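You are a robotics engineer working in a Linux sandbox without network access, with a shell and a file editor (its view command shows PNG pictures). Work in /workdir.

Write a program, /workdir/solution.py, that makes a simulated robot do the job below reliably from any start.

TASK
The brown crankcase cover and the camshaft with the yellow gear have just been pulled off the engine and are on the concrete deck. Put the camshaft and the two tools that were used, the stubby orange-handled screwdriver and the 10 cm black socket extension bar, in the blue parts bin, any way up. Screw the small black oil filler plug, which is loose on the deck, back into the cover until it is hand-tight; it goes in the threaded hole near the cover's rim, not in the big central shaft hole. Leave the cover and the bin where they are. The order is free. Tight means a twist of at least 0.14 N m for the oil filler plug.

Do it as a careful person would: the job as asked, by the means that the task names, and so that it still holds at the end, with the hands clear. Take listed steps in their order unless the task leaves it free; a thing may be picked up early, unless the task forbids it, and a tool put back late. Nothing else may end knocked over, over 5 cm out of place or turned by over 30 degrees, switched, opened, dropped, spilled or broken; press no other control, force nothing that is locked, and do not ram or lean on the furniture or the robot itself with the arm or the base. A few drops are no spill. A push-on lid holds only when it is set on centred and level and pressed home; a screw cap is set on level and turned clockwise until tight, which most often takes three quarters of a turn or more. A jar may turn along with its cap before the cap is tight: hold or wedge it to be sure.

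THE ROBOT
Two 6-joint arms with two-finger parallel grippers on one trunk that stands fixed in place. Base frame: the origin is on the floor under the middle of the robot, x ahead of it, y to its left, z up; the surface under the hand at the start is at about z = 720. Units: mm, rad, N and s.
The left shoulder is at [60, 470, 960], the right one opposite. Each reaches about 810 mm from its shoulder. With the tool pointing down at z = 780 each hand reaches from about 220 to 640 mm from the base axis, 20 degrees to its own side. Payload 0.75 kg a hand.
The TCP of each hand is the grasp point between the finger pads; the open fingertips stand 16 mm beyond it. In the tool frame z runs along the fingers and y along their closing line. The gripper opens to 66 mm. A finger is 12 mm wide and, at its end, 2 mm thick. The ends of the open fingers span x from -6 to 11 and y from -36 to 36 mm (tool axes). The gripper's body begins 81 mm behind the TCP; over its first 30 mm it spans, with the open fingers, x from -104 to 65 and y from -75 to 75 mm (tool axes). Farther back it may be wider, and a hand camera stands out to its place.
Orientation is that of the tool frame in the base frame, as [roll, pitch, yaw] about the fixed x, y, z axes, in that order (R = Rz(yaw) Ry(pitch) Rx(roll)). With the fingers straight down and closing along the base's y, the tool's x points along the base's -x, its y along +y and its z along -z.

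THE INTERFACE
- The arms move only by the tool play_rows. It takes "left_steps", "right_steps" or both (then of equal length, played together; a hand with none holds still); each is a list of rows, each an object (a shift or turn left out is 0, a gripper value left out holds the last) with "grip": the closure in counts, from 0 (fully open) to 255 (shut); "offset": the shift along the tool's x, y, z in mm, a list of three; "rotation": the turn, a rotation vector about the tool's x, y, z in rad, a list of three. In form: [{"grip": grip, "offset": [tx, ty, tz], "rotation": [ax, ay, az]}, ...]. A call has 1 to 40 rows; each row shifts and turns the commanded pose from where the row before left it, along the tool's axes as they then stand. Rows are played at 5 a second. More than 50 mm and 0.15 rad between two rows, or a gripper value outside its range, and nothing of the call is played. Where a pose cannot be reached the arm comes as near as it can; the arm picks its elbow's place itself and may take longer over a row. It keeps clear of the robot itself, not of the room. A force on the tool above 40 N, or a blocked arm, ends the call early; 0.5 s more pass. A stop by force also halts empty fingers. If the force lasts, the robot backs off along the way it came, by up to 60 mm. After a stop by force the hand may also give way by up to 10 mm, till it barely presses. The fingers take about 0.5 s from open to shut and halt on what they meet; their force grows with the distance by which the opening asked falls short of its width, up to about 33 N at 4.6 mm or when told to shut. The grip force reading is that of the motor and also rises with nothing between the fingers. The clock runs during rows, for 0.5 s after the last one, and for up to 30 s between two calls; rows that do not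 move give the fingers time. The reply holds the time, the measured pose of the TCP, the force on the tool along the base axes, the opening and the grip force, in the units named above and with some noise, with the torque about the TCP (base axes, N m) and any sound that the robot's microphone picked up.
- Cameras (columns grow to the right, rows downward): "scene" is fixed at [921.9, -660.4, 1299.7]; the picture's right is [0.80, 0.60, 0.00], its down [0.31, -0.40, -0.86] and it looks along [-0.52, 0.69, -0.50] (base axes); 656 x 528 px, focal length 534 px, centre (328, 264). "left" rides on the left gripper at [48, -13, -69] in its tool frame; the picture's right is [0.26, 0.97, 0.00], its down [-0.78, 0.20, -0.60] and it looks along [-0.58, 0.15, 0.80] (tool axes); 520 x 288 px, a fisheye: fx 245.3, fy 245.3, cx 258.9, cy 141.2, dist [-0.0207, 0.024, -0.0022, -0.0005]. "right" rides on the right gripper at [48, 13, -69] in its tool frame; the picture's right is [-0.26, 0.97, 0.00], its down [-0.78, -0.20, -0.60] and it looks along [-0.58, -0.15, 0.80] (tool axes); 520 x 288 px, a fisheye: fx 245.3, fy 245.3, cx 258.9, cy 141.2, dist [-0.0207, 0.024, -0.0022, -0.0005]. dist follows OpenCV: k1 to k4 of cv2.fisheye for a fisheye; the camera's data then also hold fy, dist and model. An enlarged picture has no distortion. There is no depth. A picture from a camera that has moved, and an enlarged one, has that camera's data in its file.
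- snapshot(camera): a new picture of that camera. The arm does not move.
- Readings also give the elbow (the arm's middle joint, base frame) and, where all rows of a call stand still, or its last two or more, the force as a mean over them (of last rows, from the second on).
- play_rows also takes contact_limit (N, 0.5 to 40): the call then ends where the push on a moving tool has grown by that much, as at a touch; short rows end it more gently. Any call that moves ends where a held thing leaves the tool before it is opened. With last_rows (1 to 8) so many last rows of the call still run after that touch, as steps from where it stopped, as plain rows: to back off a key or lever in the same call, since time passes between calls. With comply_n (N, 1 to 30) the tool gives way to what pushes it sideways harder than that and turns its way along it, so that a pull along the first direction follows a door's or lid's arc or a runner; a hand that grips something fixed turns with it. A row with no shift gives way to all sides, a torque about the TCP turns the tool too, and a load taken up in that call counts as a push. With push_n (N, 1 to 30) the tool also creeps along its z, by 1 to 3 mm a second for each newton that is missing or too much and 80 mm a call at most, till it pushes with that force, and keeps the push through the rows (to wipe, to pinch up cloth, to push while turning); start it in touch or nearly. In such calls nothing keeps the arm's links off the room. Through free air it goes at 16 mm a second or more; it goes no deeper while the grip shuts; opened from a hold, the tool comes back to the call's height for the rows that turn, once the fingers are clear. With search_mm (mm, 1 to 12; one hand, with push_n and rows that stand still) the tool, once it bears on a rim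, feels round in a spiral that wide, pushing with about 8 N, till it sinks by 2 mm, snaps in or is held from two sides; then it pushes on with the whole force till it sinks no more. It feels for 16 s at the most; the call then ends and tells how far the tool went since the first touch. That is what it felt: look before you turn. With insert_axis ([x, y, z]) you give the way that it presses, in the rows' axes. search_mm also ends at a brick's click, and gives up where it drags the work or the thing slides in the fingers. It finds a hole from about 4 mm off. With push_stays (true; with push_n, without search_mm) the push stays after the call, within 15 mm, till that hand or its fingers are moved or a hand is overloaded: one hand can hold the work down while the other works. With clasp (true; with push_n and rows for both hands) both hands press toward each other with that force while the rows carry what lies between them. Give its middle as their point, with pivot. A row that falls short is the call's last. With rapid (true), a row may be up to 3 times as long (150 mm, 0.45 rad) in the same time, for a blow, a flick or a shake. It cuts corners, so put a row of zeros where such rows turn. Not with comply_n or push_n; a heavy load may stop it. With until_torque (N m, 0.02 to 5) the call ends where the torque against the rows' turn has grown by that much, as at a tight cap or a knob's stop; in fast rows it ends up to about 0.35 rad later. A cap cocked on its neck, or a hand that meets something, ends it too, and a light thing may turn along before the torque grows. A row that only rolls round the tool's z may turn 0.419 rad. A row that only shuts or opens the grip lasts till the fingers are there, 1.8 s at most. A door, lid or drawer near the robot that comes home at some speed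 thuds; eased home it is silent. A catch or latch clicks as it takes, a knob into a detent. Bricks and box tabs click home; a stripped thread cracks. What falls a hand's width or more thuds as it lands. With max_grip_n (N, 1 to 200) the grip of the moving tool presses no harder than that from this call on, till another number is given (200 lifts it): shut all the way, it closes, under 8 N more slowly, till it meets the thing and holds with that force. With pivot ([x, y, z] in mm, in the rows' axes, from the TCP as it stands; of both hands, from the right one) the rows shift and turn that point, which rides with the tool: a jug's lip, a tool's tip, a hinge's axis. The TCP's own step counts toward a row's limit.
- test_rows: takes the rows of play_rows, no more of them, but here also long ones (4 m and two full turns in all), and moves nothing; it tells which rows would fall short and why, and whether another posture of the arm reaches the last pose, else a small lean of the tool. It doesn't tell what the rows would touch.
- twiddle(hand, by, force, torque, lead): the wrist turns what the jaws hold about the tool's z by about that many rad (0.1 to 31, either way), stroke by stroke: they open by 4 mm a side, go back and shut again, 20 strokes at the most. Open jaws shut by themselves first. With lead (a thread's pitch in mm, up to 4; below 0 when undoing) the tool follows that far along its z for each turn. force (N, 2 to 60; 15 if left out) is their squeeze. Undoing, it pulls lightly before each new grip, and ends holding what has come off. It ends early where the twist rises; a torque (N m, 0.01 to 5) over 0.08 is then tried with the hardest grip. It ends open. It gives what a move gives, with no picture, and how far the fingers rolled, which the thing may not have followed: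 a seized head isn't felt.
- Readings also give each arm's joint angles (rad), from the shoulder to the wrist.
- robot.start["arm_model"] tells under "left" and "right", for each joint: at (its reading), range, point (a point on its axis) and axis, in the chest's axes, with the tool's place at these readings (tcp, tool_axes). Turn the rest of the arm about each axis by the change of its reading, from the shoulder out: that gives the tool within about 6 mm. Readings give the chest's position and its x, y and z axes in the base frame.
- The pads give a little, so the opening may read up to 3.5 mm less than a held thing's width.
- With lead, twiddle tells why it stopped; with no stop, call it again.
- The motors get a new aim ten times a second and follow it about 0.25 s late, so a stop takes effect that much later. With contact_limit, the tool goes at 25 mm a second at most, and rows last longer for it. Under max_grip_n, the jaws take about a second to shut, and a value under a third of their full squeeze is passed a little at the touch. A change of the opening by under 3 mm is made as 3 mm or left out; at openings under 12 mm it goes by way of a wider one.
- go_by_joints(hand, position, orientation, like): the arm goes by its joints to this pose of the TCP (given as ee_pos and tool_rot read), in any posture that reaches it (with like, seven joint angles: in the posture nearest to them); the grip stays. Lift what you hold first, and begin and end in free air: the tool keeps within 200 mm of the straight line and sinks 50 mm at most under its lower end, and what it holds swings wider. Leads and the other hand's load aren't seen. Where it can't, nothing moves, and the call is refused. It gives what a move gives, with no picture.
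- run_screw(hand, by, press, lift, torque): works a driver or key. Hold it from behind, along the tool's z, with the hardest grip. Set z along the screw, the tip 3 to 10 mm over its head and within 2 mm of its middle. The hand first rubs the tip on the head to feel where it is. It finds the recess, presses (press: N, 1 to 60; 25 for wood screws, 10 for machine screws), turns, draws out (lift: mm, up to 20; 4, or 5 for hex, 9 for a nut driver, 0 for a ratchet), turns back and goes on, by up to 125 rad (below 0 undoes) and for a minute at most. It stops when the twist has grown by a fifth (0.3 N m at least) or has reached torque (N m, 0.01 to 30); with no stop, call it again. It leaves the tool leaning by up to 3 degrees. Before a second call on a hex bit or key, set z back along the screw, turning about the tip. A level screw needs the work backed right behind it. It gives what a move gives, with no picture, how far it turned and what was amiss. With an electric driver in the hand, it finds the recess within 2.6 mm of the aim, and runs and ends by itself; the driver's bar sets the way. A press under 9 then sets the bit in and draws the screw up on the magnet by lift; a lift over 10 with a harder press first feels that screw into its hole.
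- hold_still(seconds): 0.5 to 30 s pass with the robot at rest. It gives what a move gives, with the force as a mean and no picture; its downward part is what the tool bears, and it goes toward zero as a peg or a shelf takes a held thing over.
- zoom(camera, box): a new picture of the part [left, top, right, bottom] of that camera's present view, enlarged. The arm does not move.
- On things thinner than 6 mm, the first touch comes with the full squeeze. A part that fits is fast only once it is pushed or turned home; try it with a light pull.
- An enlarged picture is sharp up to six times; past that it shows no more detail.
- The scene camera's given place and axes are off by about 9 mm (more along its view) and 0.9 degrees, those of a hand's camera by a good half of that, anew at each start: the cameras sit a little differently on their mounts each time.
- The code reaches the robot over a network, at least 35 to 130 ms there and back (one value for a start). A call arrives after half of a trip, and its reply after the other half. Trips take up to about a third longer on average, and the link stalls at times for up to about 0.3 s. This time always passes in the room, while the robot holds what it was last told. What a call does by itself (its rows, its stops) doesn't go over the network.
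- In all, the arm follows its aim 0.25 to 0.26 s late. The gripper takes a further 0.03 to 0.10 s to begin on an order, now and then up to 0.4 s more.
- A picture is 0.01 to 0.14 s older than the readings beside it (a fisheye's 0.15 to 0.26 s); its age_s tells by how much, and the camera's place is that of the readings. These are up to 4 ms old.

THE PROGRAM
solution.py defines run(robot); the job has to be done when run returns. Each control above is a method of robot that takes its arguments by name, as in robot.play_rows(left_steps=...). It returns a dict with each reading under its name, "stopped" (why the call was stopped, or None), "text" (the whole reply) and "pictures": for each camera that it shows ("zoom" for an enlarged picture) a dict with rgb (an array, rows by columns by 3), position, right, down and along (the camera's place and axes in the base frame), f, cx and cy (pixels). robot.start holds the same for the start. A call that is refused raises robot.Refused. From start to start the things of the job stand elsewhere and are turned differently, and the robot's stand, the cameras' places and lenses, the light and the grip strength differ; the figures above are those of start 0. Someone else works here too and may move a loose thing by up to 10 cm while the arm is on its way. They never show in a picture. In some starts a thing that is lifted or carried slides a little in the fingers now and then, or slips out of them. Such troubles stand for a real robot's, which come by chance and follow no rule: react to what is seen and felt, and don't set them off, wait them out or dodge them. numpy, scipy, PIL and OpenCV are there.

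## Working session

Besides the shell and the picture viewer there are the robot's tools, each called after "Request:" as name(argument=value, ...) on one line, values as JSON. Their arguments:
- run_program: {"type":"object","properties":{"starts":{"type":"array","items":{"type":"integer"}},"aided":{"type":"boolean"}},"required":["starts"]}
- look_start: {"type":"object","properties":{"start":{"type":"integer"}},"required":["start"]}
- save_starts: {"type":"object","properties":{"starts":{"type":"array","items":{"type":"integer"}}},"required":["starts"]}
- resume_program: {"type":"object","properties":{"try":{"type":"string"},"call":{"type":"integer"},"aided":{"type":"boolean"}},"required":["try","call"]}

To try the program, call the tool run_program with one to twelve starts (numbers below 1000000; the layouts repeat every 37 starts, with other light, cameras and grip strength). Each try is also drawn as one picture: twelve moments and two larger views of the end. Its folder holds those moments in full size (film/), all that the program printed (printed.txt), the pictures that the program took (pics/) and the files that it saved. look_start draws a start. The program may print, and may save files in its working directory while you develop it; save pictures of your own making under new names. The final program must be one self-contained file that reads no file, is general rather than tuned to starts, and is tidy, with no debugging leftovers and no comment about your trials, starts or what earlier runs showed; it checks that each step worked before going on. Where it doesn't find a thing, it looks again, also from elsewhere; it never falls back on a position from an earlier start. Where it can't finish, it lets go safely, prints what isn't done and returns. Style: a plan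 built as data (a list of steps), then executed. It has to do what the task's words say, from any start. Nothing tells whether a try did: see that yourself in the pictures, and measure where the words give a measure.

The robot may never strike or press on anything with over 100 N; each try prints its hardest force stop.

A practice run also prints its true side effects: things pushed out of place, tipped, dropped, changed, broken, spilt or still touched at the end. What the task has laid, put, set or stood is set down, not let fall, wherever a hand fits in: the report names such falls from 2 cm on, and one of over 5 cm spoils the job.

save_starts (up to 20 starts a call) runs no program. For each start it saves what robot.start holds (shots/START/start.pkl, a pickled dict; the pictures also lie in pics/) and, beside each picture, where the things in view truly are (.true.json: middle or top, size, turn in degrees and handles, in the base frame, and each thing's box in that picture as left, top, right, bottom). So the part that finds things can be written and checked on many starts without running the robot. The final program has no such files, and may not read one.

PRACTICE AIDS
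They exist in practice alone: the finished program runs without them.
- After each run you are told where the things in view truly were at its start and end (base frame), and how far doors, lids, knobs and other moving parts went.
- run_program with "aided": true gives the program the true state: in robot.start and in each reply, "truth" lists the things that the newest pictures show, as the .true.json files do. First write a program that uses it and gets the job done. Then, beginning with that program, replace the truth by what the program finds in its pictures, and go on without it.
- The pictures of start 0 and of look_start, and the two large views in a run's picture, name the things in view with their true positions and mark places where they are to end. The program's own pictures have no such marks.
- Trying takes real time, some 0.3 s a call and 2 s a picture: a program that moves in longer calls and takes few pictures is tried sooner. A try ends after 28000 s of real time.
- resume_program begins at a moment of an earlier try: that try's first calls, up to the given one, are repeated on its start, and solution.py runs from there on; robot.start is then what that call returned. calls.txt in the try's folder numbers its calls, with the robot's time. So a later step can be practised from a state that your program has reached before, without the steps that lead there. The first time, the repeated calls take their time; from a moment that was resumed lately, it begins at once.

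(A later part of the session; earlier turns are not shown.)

View /workdir/v/a.png

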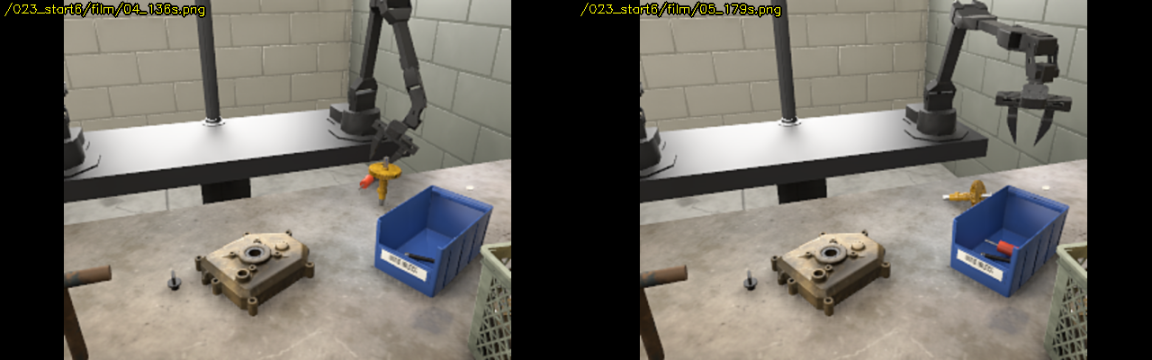

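```bash
cd /workdir && cut -c1-330 runs/025_start6/log.txt
```

```text
[72 128s] MOVED parts bag [949. 382. 949.] [876. 361. 813.] t 0 _run_module_as_main>_run_code>put_in_bin>bring>pick>grip
[72 128s] MOVED parts bag [876. 361. 813.] [970. 404. 932.] t 0 _run_module_as_main>_run_code>put_in_bin>bring>pick>grip
[72 128s] MOVED parts bag [970. 404. 932.] [967. 464. 949.] t 5 _run_module_as_main>_run_code>put_in_bin>bring>pick>grip
[72 128s] MOVED parts bag [967. 464. 949.] [892. 480. 814.] t 0 _run_module_as_main>_run_code>put_in_bin>bring>pick>grip
[72 128s] MOVED parts bag [892. 480. 814.] [1012.  372.  961.] t 12 _run_module_as_main>_run_code>put_in_bin>bring>pick>grip
[72 128s] MOVED parts box [970. 402. 893.] [970. 402. 835.] t 0 _run_module_as_main>_run_code>put_in_bin>bring>pick>grip
[72 128s] MOVED parts bag [1012.  372.  961.] [970. 538. 966.] t 10 _run_module_as_main>_run_code>put_in_bin>bring>pick>grip
[72 128s] MOVED parts bag [970. 538. 966.] [1015.  431.  962.] t 21 _run_module_as_main>_run_code>put_in_bin>bring>pick>grip
[75 136s] confirm screwdriver 0.58 [ 0.3  1.3 -0. ]
[84 146s] at grasp left [-2.4 -0.4 -0.2] lean 30.0
[87 150s] TIGHT [12.9 16.3 19.5 15.6  9.3  3.3 -2.2  3.4  5.3  9.1 16.3 13.9 13.1 13.2  8.3 10.6 13.  18.8 20.  20.  20.  20.  20.  20.  20.  20.  20.  20.  20.  20.  20.  20.  20.  20.  20.  20.  20.  20.  20. ] _module_as_main>_run_code>put_in_bin>bring>carry_over>travel
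[88 161s] MOVED camshaft [363. 396. 793.] [380. 415. 751.] t 71 _module_as_main>_run_code>put_in_bin>bring>carry_over>travel
[88 161s] MOVED parts bag [1015.  431.  962.] [876. 361. 813.] t 0 _module_as_main>_run_code>put_in_bin>bring>carry_over>travel
[88 161s] MOVED parts bag [876. 361. 813.] [892. 480. 814.] t 0 _module_as_main>_run_code>put_in_bin>bring>carry_over>travel
[88 161s] MOVED parts bag [892. 480. 814.] [949. 382. 949.] t 11 _module_as_main>_run_code>put_in_bin>bring>carry_over>travel
[88 161s] MOVED parts box [970. 402. 835.] [970. 402. 893.] t 0 _module_as_main>_run_code>put_in_bin>bring>carry_over>travel
[88 161s] MOVED parts bag [949. 382. 949.] [970. 404. 932.] t 0 _module_as_main>_run_code>put_in_bin>bring>carry_over>travel
[88 161s] MOVED parts box [970. 402. 893.] [970. 402. 835.] t 0 _module_as_main>_run_code>put_in_bin>bring>carry_over>travel
[88 161s] MOVED parts bag [970. 404. 932.] [967. 464. 949.] t 5 _module_as_main>_run_code>put_in_bin>bring>carry_over>travel
[88 161s] MOVED parts bag [967. 464. 949.] [909. 599. 814.] t 0 _module_as_main>_run_code>put_in_bin>bring>carry_over>travel
[88 161s] MOVED parts bag [909. 599. 814.] [970. 538. 966.] t 10 _module_as_main>_run_code>put_in_bin>bring>carry_over>travel
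[88 161s] MOVED parts box [970. 402. 835.] [977. 529. 893.] t 0 _module_as_main>_run_code>put_in_bin>bring>carry_over>travel
[89 162s] MOVED parts bag [970. 538. 966.] [876. 361. 813.] t 0 n_code>put_in_bin>bring>carry_over>check_load>feel_load>rest
[89 162s] MOVED parts bag [876. 361. 813.] [892. 480. 814.] t 0 n_code>put_in_bin>bring>carry_over>check_load>feel_load>rest
[89 162s] MOVED parts bag [892. 480. 814.] [949. 382. 949.] t 11 n_code>put_in_bin>bring>carry_over>check_load>feel_load>rest
[89 162s] MOVED parts box [977. 529. 893.] [970. 402. 893.] t 0 n_code>put_in_bin>bring>carry_over>check_load>feel_load>rest
[89 162s] MOVED parts bag [949. 382. 949.] [970. 404. 932.] t 0 n_code>put_in_bin>bring>carry_over>check_load>feel_load>rest
[89 162s] MOVED parts box [970. 402. 893.] [970. 402. 835.] t 0 n_code>put_in_bin>bring>carry_over>check_load>feel_load>rest
[89 162s] MOVED parts bag [970. 404. 932.] [967. 464. 949.] t 5 n_code>put_in_bin>bring>carry_over>check_load>feel_load>rest
[89 162s] MOVED parts bag [967. 464. 949.] [909. 599. 814.] t 0 n_code>put_in_bin>bring>carry_over>check_load>feel_load>rest
[89 162s] MOVED parts bag [909. 599. 814.] [970. 538. 966.] t 10 n_code>put_in_bin>bring>carry_over>check_load>feel_load>rest
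[89 162s] MOVED parts box [970. 402. 835.] [977. 529. 893.] t 0 n_code>put_in_bin>bring>carry_over>check_load>feel_load>rest
[90 162s] confirm bin 0.93 [-0.1  0.2  0.6]
[91 165s] MOVED parts bag [970. 538. 966.] [876. 361. 813.] t 0 _run_module_as_main>_run_code>put_in_bin>set_down>follow
[91 165s] MOVED parts bag [876. 361. 813.] [892. 480. 814.] t 0 _run_module_as_main>_run_code>put_in_bin>set_down>follow
[91 165s] MOVED parts box [977. 529. 893.] [970. 402. 835.] t 0 _run_module_as_main>_run_code>put_in_bin>set_down>follow
[91 165s] MOVED parts bag [892. 480. 814.] [949. 382. 949.] t 11 _run_module_as_main>_run_code>put_in_bin>set_down>follow
[91 165s] MOVED parts box [970. 402. 835.] [970. 402. 893.] t 0 _run_module_as_main>_run_code>put_in_bin>set_down>follow
[91 165s] MOVED parts bag [949. 382. 949.] [909. 599. 814.] t 0 _run_module_as_main>_run_code>put_in_bin>set_down>follow
[91 165s] MOVED parts bag [909. 599. 814.] [970. 404. 932.] t 0 _run_module_as_main>_run_code>put_in_bin>set_down>follow
[91 165s] MOVED parts box [970. 402. 893.] [978. 529. 835.] t 0 _run_module_as_main>_run_code>put_in_bin>set_down>follow
[91 165s] MOVED parts bag [970. 404. 932.] [967. 464. 949.] t 5 _run_module_as_main>_run_code>put_in_bin>set_down>follow
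[91 165s] MOVED parts box [978. 529. 835.] [977. 529. 893.] t 0 _run_module_as_main>_run_code>put_in_bin>set_down>follow
[92 167s] MOVED parts bag [967. 464. 949.] [876. 361. 813.] t 0 _run_module_as_main>_run_code>put_in_bin>set_down>follow
[92 167s] MOVED parts bag [876. 361. 813.] [892. 480. 814.] t 0 _run_module_as_main>_run_code>put_in_bin>set_down>follow
[92 167s] MOVED parts box [977. 529. 893.] [970. 402. 835.] t 0 _run_module_as_main>_run_code>put_in_bin>set_down>follow
[92 167s] MOVED parts bag [892. 480. 814.] [909. 599. 814.] t 0 _run_module_as_main>_run_code>put_in_bin>set_down>follow
[92 167s] MOVED parts box [970. 402. 835.] [970. 402. 893.] t 0 _run_module_as_main>_run_code>put_in_bin>set_down>follow
[92 167s] MOVED parts bag [909. 599. 814.] [949. 382. 949.] t 11 _run_module_as_main>_run_code>put_in_bin>set_down>follow
[92 167s] MOVED parts bag [949. 382. 949.] [970. 404. 932.] t 0 _run_module_as_main>_run_code>put_in_bin>set_down>follow
[92 167s] MOVED parts box [970. 402. 893.] [978. 529. 835.] t 0 _run_module_as_main>_run_code>put_in_bin>set_down>follow
[92 167s] MOVED parts bag [970. 404. 932.] [967. 464. 949.] t 5 _run_module_as_main>_run_code>put_in_bin>set_down>follow
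[92 167s] MOVED parts box [978. 529. 835.] [977. 529. 893.] t 0 _run_module_as_main>_run_code>put_in_bin>set_down>follow
[92 167s] at place [ 1.3  0.6 -1.6] spare 7 lean 14.0 foot, middle 0.0 29.0
[93 168s] MOVED stubby screwdriver [625. 376. 751.] [622. 381. 742.] t 56 run_module_as_main>_run_code>put_in_bin>set_down>let_go>grip
[93 168s] MOVED parts bag [967. 464. 949.] [876. 361. 813.] t 0 run_module_as_main>_run_code>put_in_bin>set_down>let_go>grip
[93 168s] MOVED parts bag [876. 361. 813.] [892. 480. 814.] t 0 run_module_as_main>_run_code>put_in_bin>set_down>let_go>grip
[93 168s] MOVED parts box [977. 529. 893.] [970. 402. 835.] t 0 run_module_as_main>_run_code>put_in_bin>set_down>let_go>grip
[93 168s] MOVED parts bag [892. 480. 814.] [909. 599. 814.] t 0 run_module_as_main>_run_code>put_in_bin>set_down>let_go>grip
[93 168s] MOVED parts box [970. 402. 835.] [970. 402. 893.] t 0 run_module_as_main>_run_code>put_in_bin>set_down>let_go>grip
[93 168s] MOVED parts bag [909. 599. 814.] [949. 382. 949.] t 11 run_module_as_main>_run_code>put_in_bin>set_down>let_go>grip
[93 168s] MOVED parts bag [949. 382. 949.] [970. 404. 932.] t 0 run_module_as_main>_run_code>put_in_bin>set_down>let_go>grip
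[93 168s] MOVED parts box [970. 402. 893.] [978. 529. 835.] t 0 run_module_as_main>_run_code>put_in_bin>set_down>let_go>grip
[93 168s] MOVED parts bag [970. 404. 932.] [967. 464. 949.] t 5 run_module_as_main>_run_code>put_in_bin>set_down>let_go>grip
[93 168s] MOVED parts box [978. 529. 835.] [977. 529. 893.] t 0 run_module_as_main>_run_code>put_in_bin>set_down>let_go>grip
[94 169s] MOVED parts bag [967. 464. 949.] [876. 361. 813.] t 0 run_module_as_main>_run_code>put_in_bin>set_down>let_go>rest
[94 169s] MOVED parts bag [876. 361. 813.] [892. 480. 814.] t 0 run_module_as_main>_run_code>put_in_bin>set_down>let_go>rest
[94 169s] MOVED parts box [977. 529. 893.] [970. 402. 835.] t 0 run_module_as_main>_run_code>put_in_bin>set_down>let_go>rest
[94 169s] MOVED parts bag [892. 480. 814.] [909. 599. 814.] t 0 run_module_as_main>_run_code>put_in_bin>set_down>let_go>rest
[94 169s] MOVED parts box [970. 402. 835.] [970. 402. 893.] t 0 run_module_as_main>_run_code>put_in_bin>set_down>let_go>rest
[94 169s] MOVED parts bag [909. 599. 814.] [949. 382. 949.] t 11 run_module_as_main>_run_code>put_in_bin>set_down>let_go>rest
[94 169s] MOVED parts bag [949. 382. 949.] [970. 404. 932.] t 0 run_module_as_main>_run_code>put_in_bin>set_down>let_go>rest
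[94 169s] MOVED parts box [970. 402. 893.] [978. 529. 835.] t 0 run_module_as_main>_run_code>put_in_bin>set_down>let_go>rest
[94 169s] MOVED parts bag [970. 404. 932.] [967. 464. 949.] t 5 run_module_as_main>_run_code>put_in_bin>set_down>let_go>rest
[94 169s] MOVED parts box [978. 529. 835.] [977. 529. 893.] t 0 run_module_as_main>_run_code>put_in_bin>set_down>let_go>rest
[95 171s] MOVED stubby screwdriver [622. 381. 742.] [617. 389. 737.] t 67 n_module_as_main>_run_code>put_in_bin>set_down>let_go>follow
[95 171s] MOVED parts bag [967. 464. 949.] [876. 361. 813.] t 0 n_module_as_main>_run_code>put_in_bin>set_down>let_go>follow
[95 171s] MOVED parts bag [876. 361. 813.] [892. 480. 814.] t 0 n_module_as_main>_run_code>put_in_bin>set_down>let_go>follow
[95 171s] MOVED parts box [977. 529. 893.] [970. 402. 835.] t 0 n_module_as_main>_run_code>put_in_bin>set_down>let_go>follow
[95 171s] MOVED parts bag [892. 480. 814.] [949. 382. 949.] t 11 n_module_as_main>_run_code>put_in_bin>set_down>let_go>follow
[95 171s] MOVED parts box [970. 402. 835.] [970. 402. 893.] t 0 n_module_as_main>_run_code>put_in_bin>set_down>let_go>follow
[95 171s] MOVED parts bag [949. 382. 949.] [909. 599. 814.] t 0 n_module_as_main>_run_code>put_in_bin>set_down>let_go>follow
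[95 171s] MOVED parts bag [909. 599. 814.] [970. 404. 932.] t 0 n_module_as_main>_run_code>put_in_bin>set_down>let_go>follow
[95 171s] MOVED parts bag [970. 404. 932.] [967. 464. 949.] t 5 n_module_as_main>_run_code>put_in_bin>set_down>let_go>follow
[95 171s] MOVED parts box [970. 402. 893.] [978. 529. 835.] t 0 n_module_as_main>_run_code>put_in_bin>set_down>let_go>follow
[95 171s] MOVED parts box [978. 529. 835.] [977. 529. 893.] t 0 n_module_as_main>_run_code>put_in_bin>set_down>let_go>follow
[96 173s] MOVED parts bag [967. 464. 949.] [876. 361. 813.] t 0 n_module_as_main>_run_code>put_in_bin>set_down>let_go>follow
[96 173s] MOVED parts bag [876. 361. 813.] [892. 480. 814.] t 0 n_module_as_main>_run_code>put_in_bin>set_down>let_go>follow
[96 173s] MOVED parts bag [892. 480. 814.] [949. 382. 949.] t 11 n_module_as_main>_run_code>put_in_bin>set_down>let_go>follow
[96 173s] MOVED parts box [977. 529. 893.] [970. 402. 893.] t 0 n_module_as_main>_run_code>put_in_bin>set_down>let_go>follow
[96 173s] MOVED parts bag [949. 382. 949.] [970. 404. 932.] t 0 n_module_as_main>_run_code>put_in_bin>set_down>let_go>follow
[96 173s] MOVED parts box [970. 402. 893.] [970. 402. 835.] t 0 n_module_as_main>_run_code>put_in_bin>set_down>let_go>follow
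[96 173s] MOVED parts bag [970. 404. 932.] [967. 464. 949.] t 5 n_module_as_main>_run_code>put_in_bin>set_down>let_go>follow
[96 173s] MOVED parts bag [967. 464. 949.] [909. 599. 814.] t 0 n_module_as_main>_run_code>put_in_bin>set_down>let_go>follow
[96 173s] MOVED parts box [970. 402. 835.] [977. 529. 893.] t 0 n_module_as_main>_run_code>put_in_bin>set_down>let_go>follow
[96 173s] MOVED parts bag [909. 599. 814.] [970. 538. 966.] t 10 n_module_as_main>_run_code>put_in_bin>set_down>let_go>follow
[97 178s] MOVED parts bag [970. 538. 966.] [876. 361. 813.] t 0 ule_as_main>_run_code>put_in_bin>look_in_bin>views_of>travel
[97 178s] MOVED parts bag [876. 361. 813.] [892. 480. 814.] t 0 ule_as_main>_run_code>put_in_bin>look_in_bin>views_of>travel
[97 178s] MOVED parts bag [892. 480. 814.] [949. 382. 949.] t 11 ule_as_main>_run_code>put_in_bin>look_in_bin>views_of>travel
[97 178s] MOVED parts bag [949. 382. 949.] [967. 464. 949.] t 5 ule_as_main>_run_code>put_in_bin>look_in_bin>views_of>travel
[97 178s] MOVED parts bag [967. 464. 949.] [909. 599. 814.] t 0 ule_as_main>_run_code>put_in_bin>look_in_bin>views_of>travel
[97 178s] MOVED parts bag [909. 599. 814.] [970. 404. 932.] t 0 ule_as_main>_run_code>put_in_bin>look_in_bin>views_of>travel
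[97 178s] MOVED parts box [977. 529. 893.] [970. 402. 893.] t 0 ule_as_main>_run_code>put_in_bin>look_in_bin>views_of>travel
[97 178s] MOVED parts bag [970. 404. 932.] [970. 538. 966.] t 10 ule_as_main>_run_code>put_in_bin>look_in_bin>views_of>travel
[98 179s] MOVED parts bag [970. 538. 966.] [876. 361. 813.] t 0 odule_as_main>_run_code>put_in_bin>look_in_bin>views_of>rest
[98 179s] MOVED parts bag [876. 361. 813.] [892. 480. 814.] t 0 odule_as_main>_run_code>put_in_bin>look_in_bin>views_of>rest
[98 179s] MOVED parts bag [892. 480. 814.] [949. 382. 949.] t 11 odule_as_main>_run_code>put_in_bin>look_in_bin>views_of>rest
[98 179s] MOVED parts bag [949. 382. 949.] [967. 464. 949.] t 5 odule_as_main>_run_code>put_in_bin>look_in_bin>views_of>rest
[98 179s] MOVED parts bag [967. 464. 949.] [909. 599. 814.] t 0 odule_as_main>_run_code>put_in_bin>look_in_bin>views_of>rest
[98 179s] MOVED parts bag [909. 599. 814.] [970. 404. 932.] t 0 odule_as_main>_run_code>put_in_bin>look_in_bin>views_of>rest
[98 179s] MOVED parts bag [970. 404. 932.] [970. 538. 966.] t 10 odule_as_main>_run_code>put_in_bin>look_in_bin>views_of>rest
[100 185s] MOVED parts bag [970. 538. 966.] [876. 361. 813.] t 0 ule_as_main>_run_code>put_in_bin>look_in_bin>views_of>travel
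[100 185s] MOVED parts bag [876. 361. 813.] [892. 480. 814.] t 0 ule_as_main>_run_code>put_in_bin>look_in_bin>views_of>travel
[100 185s] MOVED parts bag [892. 480. 814.] [949. 382. 949.] t 11 ule_as_main>_run_code>put_in_bin>look_in_bin>views_of>travel
[100 185s] MOVED parts bag [949. 382. 949.] [970. 404. 932.] t 0 ule_as_main>_run_code>put_in_bin>look_in_bin>views_of>travel
[100 185s] MOVED parts bag [970. 404. 932.] [967. 464. 949.] t 5 ule_as_main>_run_code>put_in_bin>look_in_bin>views_of>travel
[100 185s] MOVED parts box [970. 402. 893.] [970. 402. 835.] t 0 ule_as_main>_run_code>put_in_bin>look_in_bin>views_of>travel
[100 185s] MOVED parts bag [967. 464. 949.] [909. 599. 814.] t 0 ule_as_main>_run_code>put_in_bin>look_in_bin>views_of>travel
[100 185s] MOVED parts bag [909. 599. 814.] [970. 538. 966.] t 10 ule_as_main>_run_code>put_in_bin>look_in_bin>views_of>travel
[100 185s] MOVED parts bag [970. 538. 966.] [1012.  372.  961.] t 12 ule_as_main>_run_code>put_in_bin>look_in_bin>views_of>travel
[101 186s] MOVED parts bag [1012.  372.  961.] [876. 361. 813.] t 0 odule_as_main>_run_code>put_in_bin>look_in_bin>views_of>rest
[101 186s] MOVED parts bag [876. 361. 813.] [892. 480. 814.] t 0 odule_as_main>_run_code>put_in_bin>look_in_bin>views_of>rest
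[101 186s] MOVED parts bag [892. 480. 814.] [949. 382. 949.] t 11 odule_as_main>_run_code>put_in_bin>look_in_bin>views_of>rest
[101 186s] MOVED parts bag [949. 382. 949.] [970. 404. 932.] t 0 odule_as_main>_run_code>put_in_bin>look_in_bin>views_of>rest
[101 186s] MOVED parts box [970. 402. 835.] [970. 402. 893.] t 0 odule_as_main>_run_code>put_in_bin>look_in_bin>views_of>rest
[101 186s] MOVED parts bag [970. 404. 932.] [967. 464. 949.] t 5 odule_as_main>_run_code>put_in_bin>look_in_bin>views_of>rest
[101 186s] MOVED parts box [970. 402. 893.] [970. 402. 835.] t 0 odule_as_main>_run_code>put_in_bin>look_in_bin>views_of>rest
[101 186s] MOVED parts bag [967. 464. 949.] [909. 599. 814.] t 0 odule_as_main>_run_code>put_in_bin>look_in_bin>views_of>rest
[101 186s] MOVED parts bag [909. 599. 814.] [970. 538. 966.] t 10 odule_as_main>_run_code>put_in_bin>look_in_bin>views_of>rest
[101 186s] MOVED parts bag [970. 538. 966.] [1012.  372.  961.] t 12 odule_as_main>_run_code>put_in_bin>look_in_bin>views_of>rest
[102 186s] recognise screwdriver 0.9 [618.1 389.6 737.3] ground 4.0
```

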